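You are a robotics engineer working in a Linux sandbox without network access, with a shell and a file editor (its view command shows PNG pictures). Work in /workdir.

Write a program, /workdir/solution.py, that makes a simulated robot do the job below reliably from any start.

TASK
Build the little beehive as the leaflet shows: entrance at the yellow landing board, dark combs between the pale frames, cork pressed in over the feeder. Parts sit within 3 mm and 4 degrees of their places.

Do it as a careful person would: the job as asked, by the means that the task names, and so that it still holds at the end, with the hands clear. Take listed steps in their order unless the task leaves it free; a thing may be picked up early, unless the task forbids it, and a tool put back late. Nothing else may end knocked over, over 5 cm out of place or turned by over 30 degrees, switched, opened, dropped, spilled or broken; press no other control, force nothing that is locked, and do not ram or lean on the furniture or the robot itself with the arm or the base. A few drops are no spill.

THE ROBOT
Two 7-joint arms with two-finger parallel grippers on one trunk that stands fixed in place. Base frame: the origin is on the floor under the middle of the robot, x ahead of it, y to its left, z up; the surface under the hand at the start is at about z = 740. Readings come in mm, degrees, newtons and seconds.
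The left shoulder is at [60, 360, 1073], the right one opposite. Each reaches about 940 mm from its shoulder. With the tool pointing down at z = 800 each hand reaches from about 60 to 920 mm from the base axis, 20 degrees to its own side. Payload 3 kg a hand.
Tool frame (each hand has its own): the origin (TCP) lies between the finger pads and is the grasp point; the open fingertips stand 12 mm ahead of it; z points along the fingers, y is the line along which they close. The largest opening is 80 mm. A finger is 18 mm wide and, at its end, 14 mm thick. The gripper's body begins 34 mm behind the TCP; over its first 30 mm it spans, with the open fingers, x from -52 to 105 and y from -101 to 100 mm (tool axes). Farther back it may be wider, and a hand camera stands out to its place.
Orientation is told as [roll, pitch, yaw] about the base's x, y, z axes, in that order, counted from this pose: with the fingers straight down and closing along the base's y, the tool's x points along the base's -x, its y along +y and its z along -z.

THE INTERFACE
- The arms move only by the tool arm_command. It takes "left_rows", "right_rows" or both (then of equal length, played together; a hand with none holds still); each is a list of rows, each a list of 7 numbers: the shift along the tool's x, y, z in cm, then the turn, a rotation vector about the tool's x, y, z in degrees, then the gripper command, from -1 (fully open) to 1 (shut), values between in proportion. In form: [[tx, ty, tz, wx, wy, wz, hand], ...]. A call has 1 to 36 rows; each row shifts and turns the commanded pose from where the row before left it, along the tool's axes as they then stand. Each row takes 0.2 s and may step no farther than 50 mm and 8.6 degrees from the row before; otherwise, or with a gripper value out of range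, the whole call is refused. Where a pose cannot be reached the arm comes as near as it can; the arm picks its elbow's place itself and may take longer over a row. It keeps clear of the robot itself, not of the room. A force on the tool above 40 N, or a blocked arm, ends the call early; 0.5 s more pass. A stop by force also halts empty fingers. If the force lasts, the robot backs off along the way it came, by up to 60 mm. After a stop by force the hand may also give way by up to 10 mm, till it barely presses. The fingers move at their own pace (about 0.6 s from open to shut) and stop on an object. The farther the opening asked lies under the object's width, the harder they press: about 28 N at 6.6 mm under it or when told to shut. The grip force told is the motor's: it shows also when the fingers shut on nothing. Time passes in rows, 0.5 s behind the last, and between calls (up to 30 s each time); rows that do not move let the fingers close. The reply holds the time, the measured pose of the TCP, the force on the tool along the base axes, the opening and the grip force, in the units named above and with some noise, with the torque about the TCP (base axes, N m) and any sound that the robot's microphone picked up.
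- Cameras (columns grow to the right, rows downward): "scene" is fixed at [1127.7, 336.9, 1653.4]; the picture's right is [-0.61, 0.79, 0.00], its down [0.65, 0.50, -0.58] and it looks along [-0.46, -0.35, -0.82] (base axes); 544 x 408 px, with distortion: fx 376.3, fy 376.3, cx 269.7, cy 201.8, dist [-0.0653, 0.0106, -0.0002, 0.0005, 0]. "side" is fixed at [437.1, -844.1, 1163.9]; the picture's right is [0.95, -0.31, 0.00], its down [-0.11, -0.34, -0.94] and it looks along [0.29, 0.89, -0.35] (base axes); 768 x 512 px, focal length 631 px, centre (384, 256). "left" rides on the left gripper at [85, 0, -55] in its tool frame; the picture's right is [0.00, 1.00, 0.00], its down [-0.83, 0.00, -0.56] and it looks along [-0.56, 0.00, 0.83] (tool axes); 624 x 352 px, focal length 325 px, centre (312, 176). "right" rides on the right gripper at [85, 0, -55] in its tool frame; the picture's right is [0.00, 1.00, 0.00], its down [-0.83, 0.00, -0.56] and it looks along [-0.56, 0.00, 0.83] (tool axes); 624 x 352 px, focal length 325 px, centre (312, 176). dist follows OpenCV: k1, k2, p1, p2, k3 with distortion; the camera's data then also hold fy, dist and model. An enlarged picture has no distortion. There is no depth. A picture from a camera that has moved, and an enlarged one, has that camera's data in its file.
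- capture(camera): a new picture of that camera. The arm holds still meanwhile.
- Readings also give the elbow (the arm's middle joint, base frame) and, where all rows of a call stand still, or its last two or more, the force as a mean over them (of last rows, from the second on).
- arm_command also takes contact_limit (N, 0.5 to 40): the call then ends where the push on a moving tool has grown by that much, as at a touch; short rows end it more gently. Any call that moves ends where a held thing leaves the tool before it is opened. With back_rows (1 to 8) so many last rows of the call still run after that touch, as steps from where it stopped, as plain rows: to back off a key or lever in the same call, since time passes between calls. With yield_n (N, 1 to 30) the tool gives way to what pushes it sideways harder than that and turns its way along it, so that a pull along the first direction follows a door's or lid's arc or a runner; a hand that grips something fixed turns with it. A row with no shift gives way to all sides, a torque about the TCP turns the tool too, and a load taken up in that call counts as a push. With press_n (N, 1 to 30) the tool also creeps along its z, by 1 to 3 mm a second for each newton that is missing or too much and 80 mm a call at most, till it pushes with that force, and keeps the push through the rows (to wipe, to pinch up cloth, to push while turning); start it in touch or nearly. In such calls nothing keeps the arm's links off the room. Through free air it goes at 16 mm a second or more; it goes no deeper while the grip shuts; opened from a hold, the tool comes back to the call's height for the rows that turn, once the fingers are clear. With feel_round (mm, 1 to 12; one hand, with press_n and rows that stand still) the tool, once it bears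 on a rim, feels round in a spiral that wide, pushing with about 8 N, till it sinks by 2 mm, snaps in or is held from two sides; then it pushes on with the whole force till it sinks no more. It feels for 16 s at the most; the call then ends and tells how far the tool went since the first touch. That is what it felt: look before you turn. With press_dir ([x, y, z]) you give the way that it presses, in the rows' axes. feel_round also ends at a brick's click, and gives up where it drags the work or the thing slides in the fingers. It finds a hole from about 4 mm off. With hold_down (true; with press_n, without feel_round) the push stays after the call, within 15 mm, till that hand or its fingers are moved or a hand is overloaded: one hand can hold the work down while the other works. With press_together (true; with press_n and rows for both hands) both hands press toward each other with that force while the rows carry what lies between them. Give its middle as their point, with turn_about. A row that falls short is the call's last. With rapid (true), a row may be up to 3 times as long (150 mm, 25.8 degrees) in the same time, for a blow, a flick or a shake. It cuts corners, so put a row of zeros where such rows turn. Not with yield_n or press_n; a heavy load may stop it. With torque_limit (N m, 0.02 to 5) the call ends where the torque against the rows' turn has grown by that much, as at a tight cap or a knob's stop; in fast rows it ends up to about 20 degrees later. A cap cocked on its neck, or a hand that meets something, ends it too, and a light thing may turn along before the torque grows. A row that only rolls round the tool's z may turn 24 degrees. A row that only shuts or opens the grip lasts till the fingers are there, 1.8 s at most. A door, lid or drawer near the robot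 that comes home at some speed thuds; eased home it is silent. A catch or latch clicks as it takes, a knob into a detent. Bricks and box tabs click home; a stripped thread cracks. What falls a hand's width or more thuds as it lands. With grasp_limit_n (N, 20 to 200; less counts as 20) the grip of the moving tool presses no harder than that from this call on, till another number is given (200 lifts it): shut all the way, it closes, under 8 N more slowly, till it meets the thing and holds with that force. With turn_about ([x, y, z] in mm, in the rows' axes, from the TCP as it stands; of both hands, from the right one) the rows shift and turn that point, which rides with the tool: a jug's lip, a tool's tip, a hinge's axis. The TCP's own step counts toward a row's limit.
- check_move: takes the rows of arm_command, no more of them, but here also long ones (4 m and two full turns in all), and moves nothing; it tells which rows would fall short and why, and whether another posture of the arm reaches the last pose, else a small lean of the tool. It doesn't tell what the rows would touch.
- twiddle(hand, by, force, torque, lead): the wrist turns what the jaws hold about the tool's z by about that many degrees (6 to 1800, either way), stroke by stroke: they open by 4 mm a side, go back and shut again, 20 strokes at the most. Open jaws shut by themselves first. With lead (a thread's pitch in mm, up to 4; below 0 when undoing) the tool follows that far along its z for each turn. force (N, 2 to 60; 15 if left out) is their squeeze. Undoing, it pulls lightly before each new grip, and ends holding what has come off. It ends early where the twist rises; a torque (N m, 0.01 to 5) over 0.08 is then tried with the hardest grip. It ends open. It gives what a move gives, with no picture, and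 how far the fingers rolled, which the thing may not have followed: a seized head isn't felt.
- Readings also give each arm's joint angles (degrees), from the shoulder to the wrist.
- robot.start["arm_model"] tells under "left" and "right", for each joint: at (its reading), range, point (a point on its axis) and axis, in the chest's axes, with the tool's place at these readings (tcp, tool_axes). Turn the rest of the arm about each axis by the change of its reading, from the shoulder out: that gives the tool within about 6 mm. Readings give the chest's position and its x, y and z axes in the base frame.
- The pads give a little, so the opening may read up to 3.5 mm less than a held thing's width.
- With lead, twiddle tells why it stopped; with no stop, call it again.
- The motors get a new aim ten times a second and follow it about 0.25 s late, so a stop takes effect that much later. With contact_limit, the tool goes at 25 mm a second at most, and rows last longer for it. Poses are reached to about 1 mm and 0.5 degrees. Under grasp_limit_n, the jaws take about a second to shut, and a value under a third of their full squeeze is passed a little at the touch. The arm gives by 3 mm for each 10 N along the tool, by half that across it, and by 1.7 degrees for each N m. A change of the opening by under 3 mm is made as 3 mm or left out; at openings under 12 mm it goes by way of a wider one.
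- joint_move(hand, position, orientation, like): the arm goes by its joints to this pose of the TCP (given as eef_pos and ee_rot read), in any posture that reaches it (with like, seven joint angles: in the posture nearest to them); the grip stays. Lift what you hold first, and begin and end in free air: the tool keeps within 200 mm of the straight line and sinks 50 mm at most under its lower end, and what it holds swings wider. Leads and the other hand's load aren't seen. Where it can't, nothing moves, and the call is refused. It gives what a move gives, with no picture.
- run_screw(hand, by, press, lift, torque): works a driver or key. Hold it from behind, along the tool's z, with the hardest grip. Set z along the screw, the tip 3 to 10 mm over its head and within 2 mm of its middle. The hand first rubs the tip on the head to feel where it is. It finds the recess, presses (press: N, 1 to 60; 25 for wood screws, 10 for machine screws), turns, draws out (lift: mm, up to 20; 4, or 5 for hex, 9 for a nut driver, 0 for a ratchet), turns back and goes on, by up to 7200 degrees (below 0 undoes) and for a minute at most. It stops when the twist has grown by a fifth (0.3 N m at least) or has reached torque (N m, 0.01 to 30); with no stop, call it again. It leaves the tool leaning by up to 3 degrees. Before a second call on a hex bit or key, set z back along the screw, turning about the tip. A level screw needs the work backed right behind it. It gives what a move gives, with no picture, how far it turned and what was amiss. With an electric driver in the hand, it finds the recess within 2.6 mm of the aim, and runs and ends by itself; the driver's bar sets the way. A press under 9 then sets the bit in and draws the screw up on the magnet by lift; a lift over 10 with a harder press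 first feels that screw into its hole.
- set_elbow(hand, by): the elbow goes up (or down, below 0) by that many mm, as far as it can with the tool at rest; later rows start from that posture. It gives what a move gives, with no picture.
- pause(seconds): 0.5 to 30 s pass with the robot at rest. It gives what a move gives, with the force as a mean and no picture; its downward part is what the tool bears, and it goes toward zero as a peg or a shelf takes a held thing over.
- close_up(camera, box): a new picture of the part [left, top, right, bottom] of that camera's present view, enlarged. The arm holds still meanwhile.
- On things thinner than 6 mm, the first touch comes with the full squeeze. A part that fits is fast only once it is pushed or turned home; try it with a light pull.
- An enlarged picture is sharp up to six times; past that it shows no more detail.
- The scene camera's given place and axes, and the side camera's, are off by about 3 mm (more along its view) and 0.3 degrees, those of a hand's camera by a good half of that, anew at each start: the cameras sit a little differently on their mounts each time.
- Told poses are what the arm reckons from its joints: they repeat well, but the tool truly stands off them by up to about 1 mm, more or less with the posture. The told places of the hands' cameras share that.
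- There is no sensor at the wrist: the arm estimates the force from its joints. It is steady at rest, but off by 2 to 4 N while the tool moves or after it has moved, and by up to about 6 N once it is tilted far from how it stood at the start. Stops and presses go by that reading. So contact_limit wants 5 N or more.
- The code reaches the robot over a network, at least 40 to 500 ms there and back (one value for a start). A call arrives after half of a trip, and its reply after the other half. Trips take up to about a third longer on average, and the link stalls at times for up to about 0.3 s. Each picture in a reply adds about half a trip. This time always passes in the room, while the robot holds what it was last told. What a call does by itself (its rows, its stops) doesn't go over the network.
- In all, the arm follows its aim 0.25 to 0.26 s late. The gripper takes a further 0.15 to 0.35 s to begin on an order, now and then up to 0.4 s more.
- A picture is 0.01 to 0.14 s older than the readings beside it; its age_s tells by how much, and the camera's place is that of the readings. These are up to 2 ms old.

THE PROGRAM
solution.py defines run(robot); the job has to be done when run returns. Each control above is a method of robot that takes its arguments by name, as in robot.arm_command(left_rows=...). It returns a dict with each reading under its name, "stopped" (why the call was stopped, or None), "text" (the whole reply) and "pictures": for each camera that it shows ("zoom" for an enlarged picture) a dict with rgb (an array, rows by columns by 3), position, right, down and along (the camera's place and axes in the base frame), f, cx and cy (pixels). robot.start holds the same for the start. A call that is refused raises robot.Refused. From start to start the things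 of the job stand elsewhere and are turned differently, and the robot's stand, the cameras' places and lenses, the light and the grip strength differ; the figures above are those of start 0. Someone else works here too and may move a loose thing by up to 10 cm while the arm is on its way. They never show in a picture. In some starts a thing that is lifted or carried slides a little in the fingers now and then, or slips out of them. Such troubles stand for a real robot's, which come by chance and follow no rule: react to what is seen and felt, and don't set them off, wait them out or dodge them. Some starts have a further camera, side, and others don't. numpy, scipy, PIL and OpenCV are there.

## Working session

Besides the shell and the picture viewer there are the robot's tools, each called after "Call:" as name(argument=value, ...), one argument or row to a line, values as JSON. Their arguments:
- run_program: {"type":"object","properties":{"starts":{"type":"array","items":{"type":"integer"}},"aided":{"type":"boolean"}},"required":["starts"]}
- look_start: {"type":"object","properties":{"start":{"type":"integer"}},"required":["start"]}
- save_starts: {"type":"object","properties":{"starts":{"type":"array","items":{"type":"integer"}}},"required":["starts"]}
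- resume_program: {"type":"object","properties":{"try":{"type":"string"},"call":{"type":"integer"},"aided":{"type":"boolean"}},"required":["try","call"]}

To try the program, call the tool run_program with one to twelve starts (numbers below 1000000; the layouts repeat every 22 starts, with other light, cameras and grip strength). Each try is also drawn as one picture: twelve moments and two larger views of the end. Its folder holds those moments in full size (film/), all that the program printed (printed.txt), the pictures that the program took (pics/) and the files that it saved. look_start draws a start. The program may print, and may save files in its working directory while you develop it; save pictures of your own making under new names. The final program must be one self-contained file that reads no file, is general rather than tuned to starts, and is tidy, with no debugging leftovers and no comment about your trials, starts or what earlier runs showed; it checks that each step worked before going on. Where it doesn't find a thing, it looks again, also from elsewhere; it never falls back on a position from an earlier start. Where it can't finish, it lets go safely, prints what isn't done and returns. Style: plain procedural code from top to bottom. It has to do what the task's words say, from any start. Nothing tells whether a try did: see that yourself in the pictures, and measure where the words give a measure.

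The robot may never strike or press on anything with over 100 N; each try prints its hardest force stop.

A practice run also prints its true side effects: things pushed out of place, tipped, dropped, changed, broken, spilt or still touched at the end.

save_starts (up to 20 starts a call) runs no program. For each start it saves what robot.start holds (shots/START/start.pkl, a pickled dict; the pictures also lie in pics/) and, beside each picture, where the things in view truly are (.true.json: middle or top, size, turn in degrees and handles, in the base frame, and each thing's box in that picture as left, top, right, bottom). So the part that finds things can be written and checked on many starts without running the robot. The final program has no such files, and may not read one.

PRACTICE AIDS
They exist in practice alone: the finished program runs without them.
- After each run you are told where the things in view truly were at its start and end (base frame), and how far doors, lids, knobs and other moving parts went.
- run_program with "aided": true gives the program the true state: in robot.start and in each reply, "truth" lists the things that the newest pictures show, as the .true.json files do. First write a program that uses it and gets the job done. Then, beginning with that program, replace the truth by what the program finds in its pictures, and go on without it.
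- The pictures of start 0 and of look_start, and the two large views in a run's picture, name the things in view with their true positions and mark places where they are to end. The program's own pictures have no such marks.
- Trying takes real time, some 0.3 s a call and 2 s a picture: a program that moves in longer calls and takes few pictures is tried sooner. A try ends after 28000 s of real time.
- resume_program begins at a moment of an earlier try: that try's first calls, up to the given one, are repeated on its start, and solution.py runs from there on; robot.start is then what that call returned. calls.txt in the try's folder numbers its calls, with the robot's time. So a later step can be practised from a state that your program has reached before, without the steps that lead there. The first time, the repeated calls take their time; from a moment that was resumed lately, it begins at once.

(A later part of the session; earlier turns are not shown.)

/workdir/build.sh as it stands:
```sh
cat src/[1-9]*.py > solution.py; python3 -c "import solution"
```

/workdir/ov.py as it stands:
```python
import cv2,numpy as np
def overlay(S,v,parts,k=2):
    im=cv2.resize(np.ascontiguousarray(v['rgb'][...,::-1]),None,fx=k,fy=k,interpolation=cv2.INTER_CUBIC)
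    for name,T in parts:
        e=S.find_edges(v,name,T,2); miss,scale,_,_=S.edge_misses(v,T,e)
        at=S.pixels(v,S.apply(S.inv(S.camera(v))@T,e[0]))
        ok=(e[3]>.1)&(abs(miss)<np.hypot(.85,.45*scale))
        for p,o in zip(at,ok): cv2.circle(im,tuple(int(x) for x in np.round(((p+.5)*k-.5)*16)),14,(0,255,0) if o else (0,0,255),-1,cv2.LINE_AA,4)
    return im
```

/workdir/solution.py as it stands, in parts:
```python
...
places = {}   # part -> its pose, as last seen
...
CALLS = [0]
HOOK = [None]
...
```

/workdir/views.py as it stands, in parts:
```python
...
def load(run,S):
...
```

```bash
cd /workdir && cat > cols3.py <<'E'
import sys,pickle,glob,numpy as np,cv2
import solution as S, views
np.set_printoptions(suppress=True,precision=2,linewidth=200)
for run in sys.argv[1:]:
    V=views.load(run,S); ks=sorted(V)
    o={'left':[],'right':[]}
    for s in o:
        im=cv2.imread(f'runs/{run}/pics/000_{s}.png'); o[s].append((0,int(np.median(im[...,1])),int(im[300:,100:150,1].mean())))
    for k in ks[:60]:
        v=V[k]()
        if v['f']>330: continue
        o[v['side']].append((k,int(np.median(v['rgb'][...,1])),int(v['rgb'][...,1].mean())))
    for s in o: print(run,s,o[s][:24])
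E
python3 cols3.py 019_start56 019_start52 025_start1000 019_start55 019_start59 025_start1004
```

```text
019_start56 left [(0, 134, 182), (6, 114, 123), (8, 124, 119), (10, 126, 131), (12, 111, 117), (14, 114, 123), (16, 182, 158), (26, 100, 111), (28, 101, 103), (35, 124, 130), (37, 123, 131), (39, 123, 126), (41, 112, 112), (53, 109, 115), (55, 104, 104), (61, 112, 106), (64, 112, 106), (70, 115, 108), (76, 104, 102), (81, 114, 126), (83, 107, 111), (89, 102, 105), (92, 104, 107), (97, 102, 104)]
019_start56 right [(0, 118, 161), (3, 109, 120), (44, 104, 100), (46, 120, 125), (48, 118, 122), (50, 110, 117), (165, 99, 104), (167, 104, 111), (173, 99, 106)]
019_start52 left [(0, 106, 123), (8, 116, 123), (10, 113, 111), (12, 109, 113), (14, 106, 113), (16, 97, 104), (18, 162, 143), (25, 109, 116), (27, 110, 117), (29, 172, 152), (39, 90, 99), (41, 89, 93), (48, 108, 112), (50, 106, 110), (52, 113, 117), (54, 105, 99), (66, 89, 95), (68, 88, 95), (74, 118, 117), (77, 112, 111), (85, 112, 111), (91, 116, 118), (96, 96, 104), (98, 86, 89)]
019_start52 right [(0, 126, 154), (3, 111, 119), (5, 114, 121), (57, 116, 110), (59, 122, 127), (61, 114, 117), (63, 110, 114)]
025_start1000 left [(0, 167, 191), (6, 172, 176), (8, 163, 169), (10, 179, 185), (12, 162, 159), (14, 164, 162), (16, 176, 177), (18, 173, 180), (20, 167, 170)]
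025_start1000 right [(0, 101, 110), (3, 111, 120)]
019_start55 left [(0, 144, 118), (6, 143, 150), (8, 130, 137), (10, 148, 147), (12, 144, 150), (14, 131, 137), (16, 144, 143), (18, 177, 161), (28, 128, 138), (30, 111, 112), (37, 142, 146), (39, 123, 126), (41, 135, 139), (43, 134, 125), (57, 127, 138), (59, 109, 113), (65, 129, 118), (68, 119, 108), (74, 128, 116), (80, 123, 116), (85, 111, 121), (87, 104, 107), (93, 118, 114), (96, 124, 121)]
019_start55 right [(0, 117, 121), (3, 106, 114), (48, 106, 97), (50, 111, 115), (52, 107, 109), (54, 105, 107)]
019_start59 left [(0, 90, 91), (6, 93, 99), (8, 91, 89), (10, 92, 94), (12, 91, 97), (14, 87, 86), (16, 122, 108), (26, 73, 76), (28, 77, 75), (35, 85, 88), (37, 84, 86), (39, 89, 91), (41, 95, 90), (53, 86, 89), (55, 79, 81), (61, 91, 85), (64, 79, 73), (69, 82, 75), (75, 86, 83), (80, 77, 86), (82, 87, 97), (84, 66, 72), (90, 77, 76), (93, 73, 73)]
019_start59 right [(0, 101, 113), (3, 106, 114), (44, 103, 97), (46, 113, 117), (48, 96, 98), (50, 99, 101), (168, 93, 97), (170, 96, 102)]
025_start1004 left [(0, 110, 110), (6, 106, 111), (8, 109, 106), (10, 118, 121), (13, 113, 119), (15, 109, 113), (17, 124, 123), (19, 157, 137), (29, 95, 99), (31, 99, 97), (38, 109, 111), (40, 118, 121), (42, 118, 119), (44, 108, 101), (56, 109, 117), (58, 100, 101), (64, 103, 95), (67, 107, 97), (71, 104, 95), (75, 110, 101), (79, 108, 98), (83, 99, 91), (86, 100, 91), (93, 114, 104)]
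025_start1004 right [(0, 106, 97), (3, 105, 115), (47, 119, 115), (49, 136, 130), (51, 112, 114), (53, 112, 114)]
```

```bash
cd /workdir && sed -n '/STEP floor/,$p' runs/025_start1004/printed.txt | cut -c1-230 | head -75
```

```text
#27 STEP floor
  #28 t80.2 l n25 [759.9 104.3 991.9   0.2   0.1   3.7] err [ 1.   0.1  0.1 -0.2  0.1 -0. ] F [ 0.8  1.2 -0.2] w 50.0 
#29 confirm floor [832.1  15.9 740.   -0.   -0.  -86.1] 0.84 0.94 [831.9  13.6 740.    0.    0.  -86.3]
  #30 t83.0 l n7 [760.7 105.5 901.2   0.2   0.1   3.7] err [ 0.2 -0.8  0.8 -0.2  0.1  0.2] F [ 0.7 -0.3  0.6] w 50.0 
#31 confirm floor [832.5  15.9 740.    0.   -0.  -86.1] 0.89 0.94 [832.1  15.9 740.    0.    0.  -86.1]
  #32 t88.1 l n8 [761.9 106.  852.    0.2   0.1   3.7] err [-0.7 -0.3  0.  -0.2  0.1  0.2] F [0.5 0.1 0.7] w 50.0 
  #33 t89.9 l n1 [761.9 106.  852.2   0.    0.    3.7] err [-0.7 -0.3 -0.2 -0.  -0.   0.2] F [ 1.3 -0.9  1.2] w 24.0 
  #34 t96.4 l n25 [598.3 124.8 851.4   0.    0.2 -10.2] err [-0.8  0.1  0.6 -0.   0.2  0.2] F [ 1.4 -0.1  0.9] w 24.0 
  #35 t98.2 l n1 [598.1 124.7 851.8   0.1  -0.2 -10.2] err [-0.6 -0.   0.2 -0.1 -0.2  0.2] F [1.6 0.2 0.6] w 50.0 
  #36 t100.6 l n8 [598.1 124.8 901.3   0.1  -0.2 -10.2] err [-0.6  0.1  0.7 -0.1 -0.2  0.2] F [1.  1.1 0.1] w 50.0 
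  #37 t105.3 l n20 [ 634.2   12.8 1022.    -0.1    2.8   59.9] err [-0.1 -0.6  0.3  0.1 -0.2  0.1] F [ 0.5  0.8 -0.2] w 50.0 
  #39 t109.6 l n16 [ 537.4   38.6 1049.2   -0.3  -10.9    0.1] err [-0.1  0.   0.1  0.3  0.1 -0.1] F [ 0.4 -0.6  0.5] w 50.0 
  #41 t114.0 l n17 [ 639.2   66.6 1021.9    0.     2.9  -69.9] err [-0.1  0.9  0.4  0.  -0.1 -0.1] F [-0.1  1.8  0.7] w 50.0 
  #43 t118.5 l n17 [ 733.3  110.3 1049.     0.   -10.7 -140.1] err [ 0.1 -0.4  0.3  0.   0.3  0.1] F [ 1.4  0.6 -1.3] w 50.0 
#44 confirm floor [ 647.    19.9  740.    -0.     0.  -100. ] 0.73 0.80 [ 645.1   19.9  740.     0.     0.  -100.2]
#44 calibrate left floor [ 646.8   19.7  740.    -0.     0.  -100. ] [ 1.04 -1.22  0.37 -0.03  0.17  0.02] [0.87 0.75 0.85 0.72]
  #45 t125.6 l n25 [ 470.1  519.9 1129.3   -0.2    0.     0.1] err [-0.1 -0.1  0.7  0.2 -0.  -0.1] F [ 1.3 -1.4 -0.1] w 50.0 
  #46 t131.1 r n24 [ 672.6   19.5 1021.8    0.     3.4  140.1] err [-0.1  0.   0.5  0.   0.4 -0.1] F [ 1.4  0.6 -2.2] w 80.1 
  #48 t135.7 r n17 [ 612.5  -65.6 1049.5    0.2  -11.1   70. ] err [-0.6 -0.3 -0.1 -0.2 -0.1 -0. ] F [-0.3  0.  -0.7] w 80.1 
  #50 t141.8 r n25 [ 635.6   64.1 1021.8    0.1    2.9  -60.1] err [-0.1  0.3  0.6 -0.1 -0.1  0.1] F [-0.1 -0.3  0.2] w 80.1 
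  #52 t146.1 r n16 [ 538.7   38.7 1049.5    0.   -10.9    0.1] err [ 0.2  0.3 -0.2 -0.   0.1 -0.1] F [ 1.4 -0.7 -2.3] w 80.1 
#53 confirm floor [ 645.1   21.   739.9   -0.     0.  -100.2] 0.78 0.99 [ 646.8   19.7  740.     0.     0.  -100. ]
#53 calibrate right floor [ 646.8   22.1  740.    -0.     0.  -100.2] [ 2.2   0.64  0.42 -0.16 -0.14 -0.1 ] [0.83 0.84 0.9  0.8 ]
PLAN {'entrance wall': 22, 'comb 2': 15, 'cork': 15, 'roof': 14}
#53 STEP long wall 1
  #54 t150.9 r n13 [ 346.1 -118.  1145.1    0.3  -35.1   24.8] err [ 0.4  0.2  0.7 -0.2 -0.1  0.2] F [ 1.3 -1.5 -2.1] w 80.1 
  #55 t155.7 l n18 [794.2 270.4 980.4   0.2  -0.1 -91.7] err [ 0.   0.4 -0.4 -0.2 -0.1  0.1] F [ 1.  -0.3  0.3] w 32.0 
#56 confirm long wall 1 [790.3 270.6 855.    0.1   0.  -92.3] 0.65 0.63 [790.3 270.5 855.    0.    0.  -91.6]
  #57 t158.3 l n7 [794.  270.1 885.3   0.1  -0.1 -92.2] err [-0.4  0.2 -0.3 -0.  -0.1 -0.1] F [1.4 1.5 0. ] w 32.0 
#58 confirm long wall 1 [790.4 270.2 855.    0.1  -0.  -92.3] 0.69 0.62 [790.3 270.6 855.    0.    0.  -92.3]
  #59 t161.8 l n8 [794.  270.2 835.    0.1  -0.1 -92.2] err [ 0.2  0.1  0.  -0.1 -0.1 -0.1] F [ 0.2  1.6 -0.7] w 32.0 
  #60 t163.1 l n1 [793.8 270.1 835.3   0.1  -0.1 -92.2] err [ 0.  -0.1 -0.3 -0.1 -0.1 -0.1] F [1.5 1.  0.4] w 16.0 
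  #61 t164.7 l n4 [793.7 270.5 862.5   0.   -0.1 -92.1] err [ 0.4 -0.2  0.5 -0.  -0.1 -0.2] F [ 1.2  1.4 -0.1] w 16.0 
  #62 t166.8 l n7 [793.6 269.7 980.3   0.1  -0.1 -92.2] err [-0.4 -0.3 -0.3 -0.1 -0.1 -0.1] F [ 1.   0.  -1.9] w 16.0 
  #63 t170.3 l n14 [ 585.1   32.5  989.7   -0.2    0.  -100.1] err [-0.6 -0.1  0.3  0.2 -0.  -0.1] F [ 1.1  0.5 -0.7] w 16.0 
#65 hive right [ 647.1   21.6  739.9   -0.     0.1 -100.2] 0.87
#65 measure long wall 1 [-0.84  0.13  6.91  0.01 -0.18 -0.03] 0.43 each [0.12 0.81 0.87 0.87] [ 646.8   20.6  740.    -0.     0.  -100.1]
  #66 t173.5 l n2 [ 585.7   30.8  958.4   -0.2    0.  -100.1] err [ 0.1  0.6 -0.3  0.2 -0.2 -0. ] F [ 1.3  1.3 -1.4] w 16.0 
#68 hive right [ 647.1   21.7  739.9    0.     0.1 -100.2] 0.88
#68 measure long wall 1 [-0.84  0.05  7.97 -0.02 -0.3   0.08] 0.40 each [0.15 0.8  0.76 0.89] [ 647.1   20.5  740.     0.     0.  -100.1]
Setback: no clear view of the long wall 1 in the hand
  #69 t176.6 l n3 [ 586.    31.   979.8   -0.1    0.  -100.1] err [ 0.3  0.7  0.2  0.  -0.1 -0. ] F [ 1.1  0.8 -2.6] w 16.0 
  #70 t177.7 l n2 [ 585.5   30.9  983.4   -0.2    0.  -100. ] err [ 0.2  0.2 -0.3  0.2 -0.2 -0.1] F [ 0.3  1.3 -0.7] w 16.0 
#72 hive right [ 647.    21.5  739.9   -0.     0.  -100.2] 0.87
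#72 measure long wall 1 [-0.9   0.18  6.83  0.02 -0.19 -0.05] 0.38 each [0.13 0.77 0.87 0.88] [ 646.8   20.5  740.    -0.     0.  -100.1]
Setback: no clear view of the long wall 1 in the hand
  #73 t180.6 l n2 [ 585.5   30.9  983.4   -0.2    0.  -100.1] err [ 0.1  0.2 -0.2  0.1 -0.1  0. ] F [ 0.4  1.3 -0.8] w 16.0 
  #74 t181.9 l n2 [ 585.3   30.4  982.9    0.2    0.6 -100. ] err [-0.2  0.3  0.2 -0.2  0.4 -0.1] F [ 1.1 -0.1 -1.3] w 16.0 
#76 hive right [ 647.1   21.6  739.9   -0.     0.1 -100.3] 0.86
#76 measure long wall 1 [-0.77  0.07  7.08  0.01 -0.13 -0.  ] 0.39 each [0.16 0.73 0.83 0.87] [ 647.    20.4  740.    -0.     0.  -100.2]
Setback: no clear view of the long wall 1 in the hand
  #77 t184.7 l n2 [ 585.2   30.6  982.8    0.2    0.6 -100.1] err [ 0.   0.1  0.2 -0.2  0.3  0. ] F [ 1.1  0.  -1.1] w 16.0 
  #78 t185.8 l n2 [ 585.2   30.6  982.8    0.2    0.6 -100.1] err [-0.1  0.   0.3 -0.2  0.4 -0. ] F [ 1.1 -0.1 -1.1] w 16.0 
#80 hive right [ 647.1   21.6  739.9   -0.     0.1 -100.2] 0.86
#80 measure long wall 1 [-0.45  0.13  7.24  0.01 -0.16  0.01] 0.39 each [0.16 0.76 0.75 0.87] [ 647.    20.4  740.    -0.     0.  -100.2]
Setback: no clear view of the long wall 1 in the hand
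  #81 t188.8 l n2 [ 585.2   30.6  982.8    0.2    0.6 -100.1] err [-0.1  0.   0.2 -0.2  0.3 -0. ] F [ 1.1  0.  -1.3] w 16.0 
  #82 t189.9 l n2 [ 585.3   30.6  983.6   -0.2    0.  -100.1] err [-0.   0.1 -0.5  0.2 -0.2 -0. ] F [ 1.   0.6 -1.9] w 16.0 
#84 hive right [ 647.    21.5  739.9   -0.     0.1 -100.2] 0.87
#84 measure long wall 1 [-0.79  0.12  6.88  0.02 -0.14  0.04] 0.43 each [0.17 0.79 0.83 0.87] [ 646.8   20.5  740.    -0.     0.  -100.1]
  #85 t192.8 l n2 [ 584.7   31.4  957.9   -0.2    0.  -100.1] err [ 0.5 -0.5  0.2  0.2 -0.2 -0.1] F [ 1.   0.5 -1.2] w 16.0 
#87 hive right [ 647.1   21.7  740.     0.     0.1 -100.2] 0.88
#87 measure long wall 1 [-0.66  0.07  8.06 -0.02 -0.4   0.08] 0.45 each [0.16 0.82 0.87 0.88] [ 647.    20.6  740.    -0.     0.  -100.1]
  #88 t196.5 l n6 [ 554.7   35.6  945.5   25.     2.4 -100. ] err [-0.4  0.5 -0.3  0.   0.1 -0. ] F [-0.9 -0.2 -1. ] w 16.0 
  #89 t197.8 l n3 [ 554.7   36.1  944.8   25.     2.4 -100. ] err [-0.1  0.5  0.1  0.   0.1 -0. ] F [-0.2 -0.7  0.1] w 16.0 
  #90 t203.7 l n36 [ 567.    31.6  944.    13.9    1.3 -100.6] err [ -2.4 -17.5 -14.  -13.9   0.8   0.5] F [ 0.6  0.7 -0.8] w 16.0 stopped in row 26 (left hand): the force on the tool changed by as much as was a
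Setback: the long wall 1 met a post
  #91 t205.2 l n4 [ 567.5   31.7  979.7   13.9    1.4 -100.6] err [0.2 0.4 0.4 0.  0.1 0. ] F [ 0.6  0.4 -1.5] w 16.0 
  #92 t207.5 l n8 [ 585.8   31.1  981.2    0.1    0.4 -100.2] err [ 0.1  0.5  0.7 -0.1 -0.  -0. ] F [ 0.4  0.7 -1. ] w 16.0 
#94 hive right [646.4  19.9 740.   -0.    0.1 -99.7] 0.89
#94 measure long wall 1 [-0.05  0.13  7.97  0.05  1.03  0.05] 0.39 each [0.14 0.78 0.88 0.88] [646.4  18.7 740.   -0.    0.  -99.6]
Setback: no clear view of the long wall 1 in the hand
  #95 t210.5 l n2 [ 585.9   31.1  981.4    0.2    0.4 -100.2] err [ 0.1  0.4  0.3 -0.2 -0.  -0. ] F [ 0.3  0.7 -0.8] w 16.0 
  #96 t211.6 l n2 [585.   29.  982.3   0.1   0.4 -99.7] err [ 0.4  0.2 -0.3 -0.1 -0.  -0. ] F [ 0.7  1.  -0.3] w 16.0 
#98 hive right [646.5  20.1 739.9  -0.    0.  -99.7] 0.89
```

```bash
cd /workdir && cp runs/025_start1004/solution.py solution.py && python3 replay.py 025_start1004 66 56,58,65 > /tmp/o.txt; tail -3 /tmp/o.txt | cut -c1-200; sh build.sh
```

```text
KeyError: 'pictures'

                                                                                                                                                                                                        
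```

View /workdir/v/r65.png

```text
The path /workdir/v/r65.png does not exist. Please provide a valid path.
```

```bash
cd /workdir && cat > replay.py <<'E'
"""replay.py RUN [until] [show=call,call..] [cur]: replays the run's own solution.py (or the current one) on the recorded replies."""
import sys,pickle,glob,cv2,numpy as np,importlib.util,json
run=sys.argv[1]; until=int(sys.argv[2]) if len(sys.argv)>2 else 10**6
show=set(map(int,sys.argv[3].split(','))) if len(sys.argv)>3 else set()
spec=importlib.util.spec_from_file_location('S','solution.py' if 'cur' in sys.argv else f'runs/{run}/solution.py'); S=importlib.util.module_from_spec(spec); spec.loader.exec_module(S)
from ov import overlay
start,log=pickle.load(open(f'runs/{run}/replies.pkl','rb'))
start['pictures']={f.split('_')[-1][:-4]:{'rgb':cv2.imread(f)[...,::-1]} for f in glob.glob(f'runs/{run}/pics/000_*.png')}
pics=[f for f in sorted(glob.glob(f'runs/{run}/pics/*.png'),key=lambda f:int(f.split('/')[-1].split('_')[0])) if not f.split('/')[-1].startswith('000')]
class End(BaseException): pass
class R:
    class Refused(Exception): pass
    def __init__(s): s.start=start; s.k=0; s.p=0; s.replay=True
    def __getattr__(s,name):
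        def call(**kw):
            if s.k>=min(len(log),until): raise End()
            n,r=log[s.k]; s.k+=1
            if n!=name: print('DIVERGED',s.k,n,name); raise End()
            if 'refused' in r: raise s.Refused(r['refused'])
            for p in r.get('pictures',{}).values(): p['rgb']=cv2.imread(pics[s.p])[...,::-1]; s.p+=1
            return r
        return call
VIEWS=[]
vo=S.view_of
def view_of(p,side):
    v=vo(p,side); v['rgb']=p['rgb']; VIEWS.append(v); del VIEWS[:-6]; return v
S.view_of=view_of
def hook(tag,args):
    c=S.CALLS[0]
    if c in show and tag in('measure','confirm','locate'):
        name=args[0]
        if tag=='measure': ims=[overlay(S,v,[(name,S.places[name]),('floor',S.places['floor'])]) for v in VIEWS[-2:]]
        elif tag=='locate': ims=[overlay(S,v,[(name,args[1])]) for v in args[3]]
        else: ims=[overlay(S,VIEWS[-1],[(name,args[1])])]
        cv2.imwrite(f'v/r{c}.png',np.vstack(ims))
S.HOOK[0]=hook
if __name__=='__main__':
    try: S.run(R())
    except End: pass
E
python3 replay.py 025_start1004 66 56,58,65 > /tmp/o.txt; tail -3 /tmp/o.txt | cut -c1-200
```

```text
#65 hive right [ 647.1   21.6  739.9   -0.     0.1 -100.2] 0.87
#65 measure long wall 1 [-0.84  0.13  6.91  0.01 -0.18 -0.03] 0.43 each [0.12 0.81 0.87 0.87] [ 646.8   20.6  740.    -0.     0.  -100.1]
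  #66 t173.5 l n2 [ 585.7   30.8  958.4   -0.2    0.  -100.1] err [ 0.1  0.6 -0.3  0.2 -0.2 -0. ] F [ 1.3  1.3 -1.4] w 16.0 
```

View /workdir/v/r65.png

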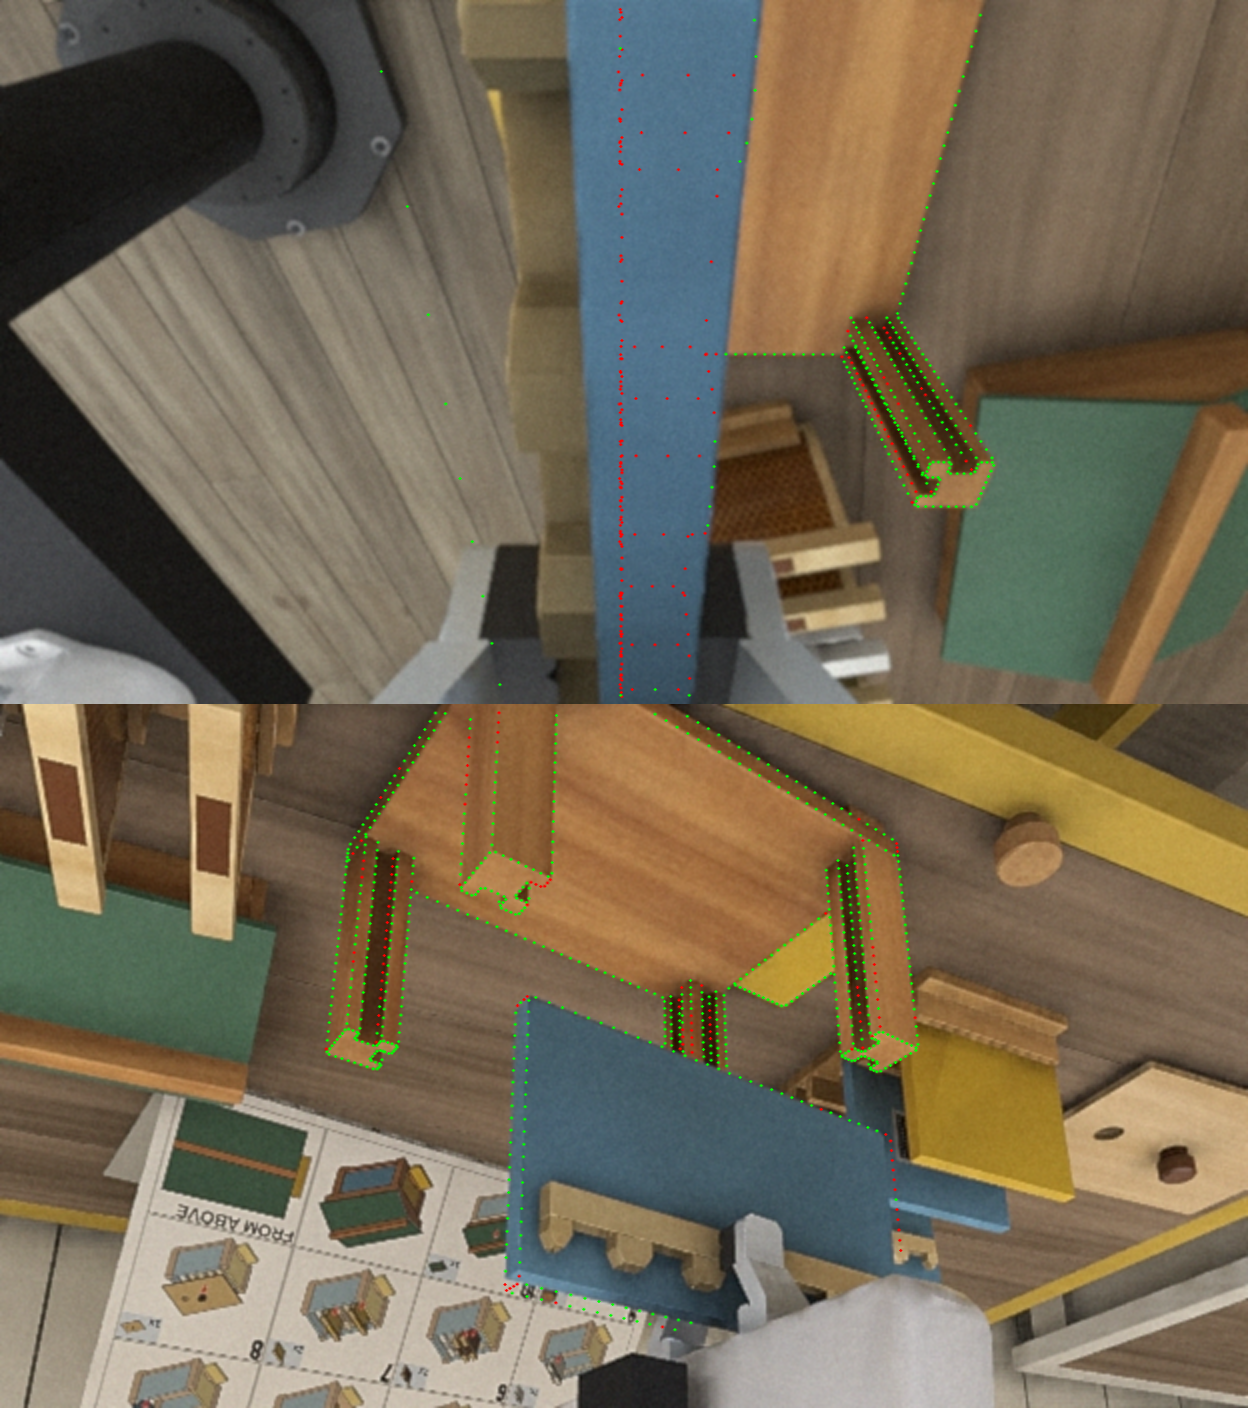

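```bash
cd /workdir && grep -E "find|confirm" runs/025_start1004/printed.txt | head -20 | cut -c1-200; echo; sed -n '/STEP floor/,/STEP long/p' runs/025_start1003/printed.txt | cut -c1-200 | head -40; sed -n '/#85 STEP/,/#125 STEP/p' runs/025_start1001/printed.txt | cut -c1-200; python3 - <<'E'
import json
for s in (0,22,1,23):
    d=json.load(open(f'/workdir/shots/{s}/pics/000_scene.true.json'))['things']
    print(s,[(t['name'],t['centre'],t['yaw']) for t in d[:3]])
E
```

```text
#3 find roof [ 840.9 -244.6  740.     0.    -0.    90.3] 0.75
#3 find feeder [ 624.4 -258.2  839.    -0.3   -0.     5.8] 0.66
#3 find comb 1 [ 614.7 -158.1  839.     0.     0.  -174.8] 0.89
#3 find comb 2 [ 619.2 -207.8  839.     0.3    0.     5.4] 0.67
#3 find pale frame 1 [ 633.1 -356.5  839.     0.     0.     5.4] 0.73
#3 find pale frame 2 [ 628.6 -306.9  839.    -0.1    0.     5.5] 0.61
#6 find cover [635.7  28.4 740.    0.   -0.  -87.8] 0.76
#6 find floor [831.9  13.6 740.   -0.   -0.  -86.3] 0.76
#6 find long wall 1 [790.3 270.5 855.   -0.    0.  -91.6] 0.66
#6 find long wall 2 [841.6 269.  855.   -0.   -0.   88.4] 0.61
#6 find entrance wall [686.7 274.2 855.   -0.1  -0.   89. ] 0.60
#6 find vent wall [737.5 271.8 855.    0.1   0.   88.1] 0.50
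#6 find cork [563.2 192.1 740.    0.    0.  -72.2] 0.94
#13 confirm cover [637.7  29.3 740.1   0.    0.  -87.7] 0.87 0.99 [635.7  28.4 740.    0.    0.  -87.8]
#15 confirm cork [563.7 194.5 740.   -0.   -0.  -71.7] 0.93 0.99 [563.2 192.1 740.    0.    0.  -72.2]
#17 confirm cover [635.8  30.6 740.   -0.   -0.  -87.8] 0.93 0.86 [635.8  30.4 740.    0.    0.  -87.8]
#19 confirm cover [636.   30.4 739.9  -0.    0.  -88.1] 0.84 0.87 [635.8  30.6 740.    0.    0.  -87.8]
#29 confirm floor [832.1  15.9 740.   -0.   -0.  -86.1] 0.84 0.94 [831.9  13.6 740.    0.    0.  -86.3]
#31 confirm floor [832.5  15.9 740.    0.   -0.  -86.1] 0.89 0.94 [832.1  15.9 740.    0.    0.  -86.1]
#44 confirm floor [ 647.    19.9  740.    -0.     0.  -100. ] 0.73 0.80 [ 645.1   19.9  740.     0.     0.  -100.2]

#27 STEP floor
  #28 t80.2 l n24 [815.7 131.4 990.2   0.2  -9.8 -20.2] err [-1.2 -0.2 -0.2 -0.2  0.2  0.1] F [1.4 0.7 0. ] w 50.0 
#29 confirm floor [ 866.    11.4  739.9    0.     0.  -110. ] 0.91 0.97 [ 865.9   12.   740.     0.     0.  -110.1]
  #30 t83.0 l n7 [830.2 125.8 900.5   0.2  -9.8 -20.2] err [-0.8  0.3  0.8 -0.2  0.2  0.2] F [0.  1.  0.8] w 50.0 
#31 confirm floor [ 866.    11.3  740.     0.     0.  -109.7] 0.18 0.29 [ 866.    11.4  740.     0.     0.  -110. ]
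Setback: the floor is not where it was
  #32 t85.9 l n8 [830.1 125.6 980.1   0.2  -9.8 -20.2] err [-0.9  0.1  0.1 -0.2  0.2  0.2] F [0.4 0.4 0. ] w 50.0 
  #33 t87.5 l n4 [815.6 130.5 990.    0.2  -9.8 -20.2] err [-1.2 -0.3  0.1 -0.2  0.2  0.2] F [0.4 0.1 0.2] w 50.0 
#34 confirm floor [ 865.2   10.5  740.    -0.    -0.  -109.9] 0.20 0.33 [ 866.    11.4  740.     0.     0.  -110. ]
#34 find floor [ 820.2   55.1  739.9   -0.     0.  -110.3] 0.86
Setback: the floor is not where it was
  #35 t90.2 l n2 [815.6 130.5 989.8   0.2  -9.8 -20.2] err [-0.8 -0.2  0.3 -0.1  0.1  0.1] F [0.4 0.1 0.2] w 50.0 
  #36 t92.5 l n8 [792.4 166.4 991.4  -0.2  -0.1 -20.3] err [-0.2 -0.2  0.5  0.2 -0.1 -0. ] F [0.7 0.3 0.5] w 50.0 
#37 confirm floor [ 820.4   55.3  739.9    0.     0.  -110.4] 0.93 0.97 [ 820.2   55.1  740.     0.     0.  -110.3]
  #38 t95.2 l n7 [792.5 166.9 901.6  -0.2  -0.1 -20.3] err [ 0.1 -0.1  0.3  0.2 -0.1 -0.1] F [-0.4  0.2  0.5] w 50.0 
#39 confirm floor [ 820.5   54.9  740.    -0.     0.  -110.4] 0.91 0.85 [ 820.4   55.3  740.     0.     0.  -110.4]
  #40 t100.3 l n8 [792.9 167.  852.6  -0.2  -0.1 -20.3] err [-0.   0.5 -0.6  0.2 -0.1 -0.1] F [-0.7  0.   0.3] w 50.0 
  #41 t102.3 l n1 [792.9 166.7 852.6   0.   -0.1 -20.4] err [-0.1  0.2 -0.6 -0.  -0.1 -0. ] F [-0.9  0.3  0.3] w 24.0 
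  #42 t108.0 l n25 [617.6 115.2 851.4   0.    0.2 -10. ] err [-0.1  0.4  0.6  0.   0.2 -0. ] F [-0.2  0.9 -0.1] w 24.0 
  #43 t109.3 l n1 [617.5 115.1 852.7  -0.1   0.2 -10.1] err [ 0.   0.3 -0.7  0.1  0.2  0.1] F [-0.2 -0.1  0. ] w 50.0 
  #44 t111.7 l n8 [617.7 115.2 902.1  -0.1   0.2 -10.1] err [-0.2  0.4 -0.1  0.1  0.2  0.1] F [ 0.   0.5 -0.2] w 50.0 
  #45 t116.3 l n20 [ 653.5    4.  1022.8    0.2    3.1   60.1] err [-0.5  0.  -0.5 -0.2  0.1 -0.1] F [-0.3 -0.6 -0.1] w 50.0 
  #47 t120.7 l n16 [ 557.    29.5 1049.4   -0.1  -11.2   -0.1] err [-0.1  0.4 -0.   0.1 -0.2  0.1] F [-0.9 -0.3 -0.8] w 50.0 
  #49 t125.1 l n17 [ 657.9   57.1 1022.7   -0.1    2.8  -70. ] err [ 0.2  0.  -0.3  0.1 -0.2  0. ] F [-0.6 -0.4 -0.9] w 50.0 
  #51 t129.6 l n17 [ 753.2  100.5 1049.1    0.1  -11.  -140.1] err [ 0.   0.1  0.2 -0.1 -0.   0.1] F [-0.5  0.3 -0.4] w 50.0 
#52 confirm floor [666.8  10.7 739.9  -0.    0.  -99.9] 0.85 0.89 [ 664.7   10.4  740.     0.     0.  -100. ]
#52 calibrate left floor [ 666.7   10.5  739.9    0.     0.  -100. ] [ 0.13  0.81 -2.59  0.03  0.07 -0.02] [0.87 0.8  0.91 0.8 ]
  #53 t136.7 l n25 [ 470.3  519.5 1130.    -0.1    0.    -0.1] err [-0.3 -0.5  0.   0.1  0.   0.1] F [0.4 0.3 0.4] w 50.0 
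  #54 t142.2 r n24 [ 692.1   10.9 1022.1    0.     2.8  139.8] err [-0.8 -0.2  0.2 -0.  -0.2  0.2] F [ 0.5 -0.4 -0.3] w 79.9 
  #56 t146.7 r n17 [ 631.4  -75.2 1049.     0.   -11.    70.2] err [ 0.2  0.5  0.3 -0.   0.  -0.2] F [-0.1  1.8  0.9] w 79.9 
  #58 t152.7 r n25 [ 654.7   54.7 1022.     0.1    2.8  -59.9] err [ 0.2 -0.4  0.3 -0.1 -0.2 -0.1] F [0.5 0.4 0.7] w 79.9 
  #60 t157.0 r n16 [ 559.    29.4 1048.6    0.1  -11.1   -0.1] err [-0.1  0.2  0.7 -0.1 -0.1  0.1] F [ 0.4 -0.5  0. ] w 79.9 
#61 confirm floor [ 666.6   10.7  739.8    0.    -0.  -100. ] 0.79 0.98 [ 666.7   10.5  740.     0.     0.  -100. ]
#61 calibrate right floor [ 666.7    8.9  740.     0.     0.  -100.1] [-0.45  1.08 -0.75  0.07 -0.2   0.11] [0.85 0.85 0.91 0.82]
PLAN {'long wall 2': 23, 'comb 1': 11, 'cork': 9, 'roof': 19}
#61 STEP long wall 1
#85 STEP long wall 1
  #86 t203.8 l n6 [ 605.9   19.3 1089.6    0.    -0.2  -99.7] err [ 0.4  0.6  0.4 -0.  -0.1 -0.1] F [-1.1 -0.1 -1.9] w 31.9 
  #87 t206.3 l n0 [ 804.8  266.6 1090.1   -0.2   -0.1 -102. ] err [ 0.2 -0.5 -0.1  0.2 -0.1  0.1] F [-0.3 -1.8 -2.1] w 31.9 
#87 joints [  6.6  42.3   0.9  53.1  -0.5  84.9 -94.7]
  #88 t208.7 l n9 [ 843.3  261.2  980.7   -0.2   -0.1 -102. ] err [-0.3  0.4 -0.7  0.2 -0.1  0.1] F [-1.5  0.2  2.7] w 31.9 
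#89 confirm long wall 1 [849.  258.8 855.1  -0.2   0.   78.3] 0.95 0.99 [850.4 260.3 855.    0.    0.   78.1]
  #90 t211.2 l n7 [ 845.3  260.   884.7    0.2   -0.1 -101.5] err [ 0.4 -0.4  0.4  0.  -0.1 -0.2] F [-0.1 -1.3  0.3] w 31.9 
#91 confirm long wall 1 [848.8 258.1 855.1  -0.4   0.   78.3] 0.91 0.82 [849.  258.8 855.    0.    0.   78.3]
  #92 t214.5 l n8 [ 845.3  258.8  835.1    0.2   -0.1 -101.5] err [-0.  -0.1 -0.1 -0.2 -0.1 -0.2] F [-0.3 -1.   0.6] w 31.9 
  #93 t215.9 l n1 [ 845.3  258.9  835.3    0.2   -0.1 -101.5] err [ 0.1 -0.1 -0.3 -0.2 -0.1 -0.2] F [-0.4 -0.3  0.4] w 15.9 
  #94 t217.3 l n4 [ 845.3  258.9  863.9    0.3   -0.1 -101.5] err [ 0.1 -0.1 -0.9 -0.3 -0.1 -0.2] F [ 0.   0.3 -0.6] w 16.0 
  #95 t219.4 l n7 [ 843.6  259.6  979.5    0.2   -0.1 -101.5] err [ 0.6  0.   0.5 -0.2 -0.1 -0.2] F [ 0.9 -1.1 -0.4] w 8.1 
  #96 t222.6 l n13 [728.7  -1.8 989.9  -0.1   0.  -99.7] err [ 0.2 -0.3  0.1  0.1  0.  -0. ] F [-0.9 -0.1 -0.7] w 8.1 
#98 hive right [666.1   8.9 739.8   0.   -0.  -99.8] 0.82
#98 measure long wall 1 [ -2.46   0.01 -28.49  -0.02   0.22  -0.11] 0.67 each [0.69 0.67 0.95 0.84] [667.    8.7 740.    0.   -0.  -99.7]
  #99 t225.2 l n2 [731.9   0.  993.5  -0.1   0.  -99.6] err [-0.1 -0.5  0.   0.1 -0.2  0. ] F [-1.5 -0.2 -2. ] w 8.1 
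#101 hive right [666.2   9.  739.8   0.   -0.  -99.8] 0.85
#101 measure long wall 1 [ -2.35   0.02 -28.6   -0.02   0.19  -0.13] 0.69 each [0.71 0.68 0.91 0.86] [667.    8.8 740.    0.    0.  -99.7]
  #102 t228.9 l n7 [686.4   9.1 976.4  25.1  -1.6 -99.7] err [-0.3 -0.5  0.2 -0.1  0.1  0.3] F [ 0.4  0.5 -1.3] w 8.1 
  #103 t236.9 l n36 [731.4   0.  967.5   0.3   0.4 -99.5] err [-0.4 -0.5 -0.6 -0.3  0.2 -0.1] F [-0.5 -3.9  3. ] w 8.1 
  #104 t238.1 l n3 [731.8  -0.7 966.6   0.4   0.4 -99.5] err [-1.  -0.1 -2.  -0.4  0.2 -0.1] F [-0.8 -4.6  4.6] w 8.1 
#106 hive right [666.2   9.1 739.8   0.   -0.  -99.8] 0.85
#106 measure long wall 1 [ -2.72  -0.04 -28.1   -0.06  -7.87   0.03] 0.78 each [0.86 0.76 0.94 0.86] [666.9   8.5 739.9   0.   -0.  -99.7]
#106 entered [-0.77  0.31 93.51 -0.42 -8.28  0.28]
  #107 t242.1 l n20 [732.7  -0.4 937.9   0.4   0.2 -99.5] err [ -0.3   0.7 -66.8  -0.4   0.   -0.1] F [ 0.8 -0.1  2.8] w 8.5 stopped in row 8 (left hand): the force on the tool changed by as much as w
#107 down [-0.35 -0.52 64.82 -0.42 -8.08  0.29]
Setback: the long wall 1 jammed in its grooves
  #108 t243.7 l n5 [732.9  -0.1 980.2   0.3   0.1 -99.4] err [ 0.3  0.1 -0.2  0.1 -0.1 -0.1] F [ 0.3  0.3 -1.3] w 8.5 
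  #109 t246.0 l n8 [ 733.1    1.4 1018.    -0.4   -7.7  -99.6] err [ 0.3  0.6 -0.4  0.3  0.2 -0.2] F [-1.3  1.3  0.6] w 8.5 
#111 hive right [675.5  17.6 739.8  -0.   -0.  -94.3] 0.81
#111 measure long wall 1 [ -2.85  -0.05 -27.92   0.   -25.67   0.03] 0.40 each [0.64 0.36 0.85 0.83] [676.5  17.3 740.    0.   -0.  -94.3]
  #112 t250.1 l n9 [742.8  18.5 990.6  -0.4 -25.6 -94.2] err [ 0.3  0.1  0.3  0.4  0.1 -0.1] F [0.9 1.  2. ] w 8.5 
#114 hive right [675.8  17.5 739.6   0.   -0.  -94.3] 0.86
#114 measure long wall 1 [ -2.67  -0.01 -30.7   -0.04 -28.7    0.05] 0.51 each [0.94 0.72 0.95 0.86] [676.5  17.3 740.    0.   -0.  -94.3]
  #115 t253.8 l n7 [ 697.1   25.4  976.4   28.1  -27.7 -107.6] err [ 0.4  0.4 -0.4  0.4 -0.  -0. ] F [2.2 2.1 3.5] w 8.5 
  #116 t261.8 l n36 [742.2  20.6 966.7   0.2 -28.6 -94.6] err [ 0.3 -0.2 -0.4 -0.1  0.1  0.2] F [-0.4  1.   3.5] w 8.5 
  #117 t263.0 l n3 [742.5  20.5 964.4   0.2 -28.5 -94.5] err [ 0.3 -0.  -0.4 -0.1  0.2  0.1] F [-0.4  1.5  2.9] w 8.5 
#119 hive right [675.8  17.6 739.8   0.   -0.  -94.3] 0.89
#119 measure long wall 1 [ -2.11   0.12 -30.61  -0.02 -27.53   0.07] 0.76 each [0.9  0.71 0.95 0.89] [676.4  17.5 740.    0.   -0.  -94.2]
#119 entered [ 0.97  0.39 91.04 -0.16  0.97 -0.08]
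  #120 t269.3 l n20 [742.6  20.  874.    0.3 -28.5 -94.6] err [-0.4  0.1 -0.8 -0.2  0.2  0.2] F [0.  0.  3.2] w 8.5 
#120 down [ 0.49  0.28  0.64 -0.25  0.97 -0.13]
  #121 t270.5 l n1 [742.9  20.5 873.4   0.3 -28.5 -94.6] err [ 0.3  0.4 -0.5 -0.2  0.2  0.2] F [0.8 0.3 3.4] w 20.4 
  #122 t271.8 l n3 [743.8  35.  899.7   0.3 -28.5 -94.6] err [ 0.4  0.2 -0.5 -0.2  0.2  0.2] F [-0.6  0.   2.1] w 20.4 
  #123 t273.8 l n7 [ 743.6   34.9 1010.3    0.3  -28.5  -94.6] err [ 0.3 -0.  -0.5 -0.2  0.2  0.2] F [0.9 0.2 2.4] w 20.4 
#125 hive right [676.   17.6 739.6   0.   -0.  -94.3] 0.90
#125 measure long wall 1 [ 0.28 -0.39  0.37 -0.03  0.03  0.03] 0.88 each [0.91 0.88 0.93 0.9 ] [677.   17.5 740.    0.   -0.  -94.3]
#125 seat long wall 1 0.67
#125 STEP entrance wall
0 [('hive floor', [846.0, 10.0, 802.0], -96.0), ('long wall', [729.0, 327.0, 802.0], 115.0), ('long wall', [777.0, 349.0, 802.0], 115.0)]
22 [('hive floor', [846.0, 10.0, 802.0], -96.0), ('long wall', [729.0, 327.0, 802.0], 115.0), ('long wall', [777.0, 349.0, 802.0], 115.0)]
1 [('hive floor', [854.0, 30.0, 802.0], -106.0), ('long wall', [796.0, 333.0, 802.0], 114.0), ('long wall', [844.0, 353.0, 802.0], 114.0)]
23 [('hive floor', [854.0, 30.0, 802.0], -106.0), ('long wall', [796.0, 333.0, 802.0], 114.0), ('long wall', [844.0, 353.0, 802.0], 114.0)]
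```

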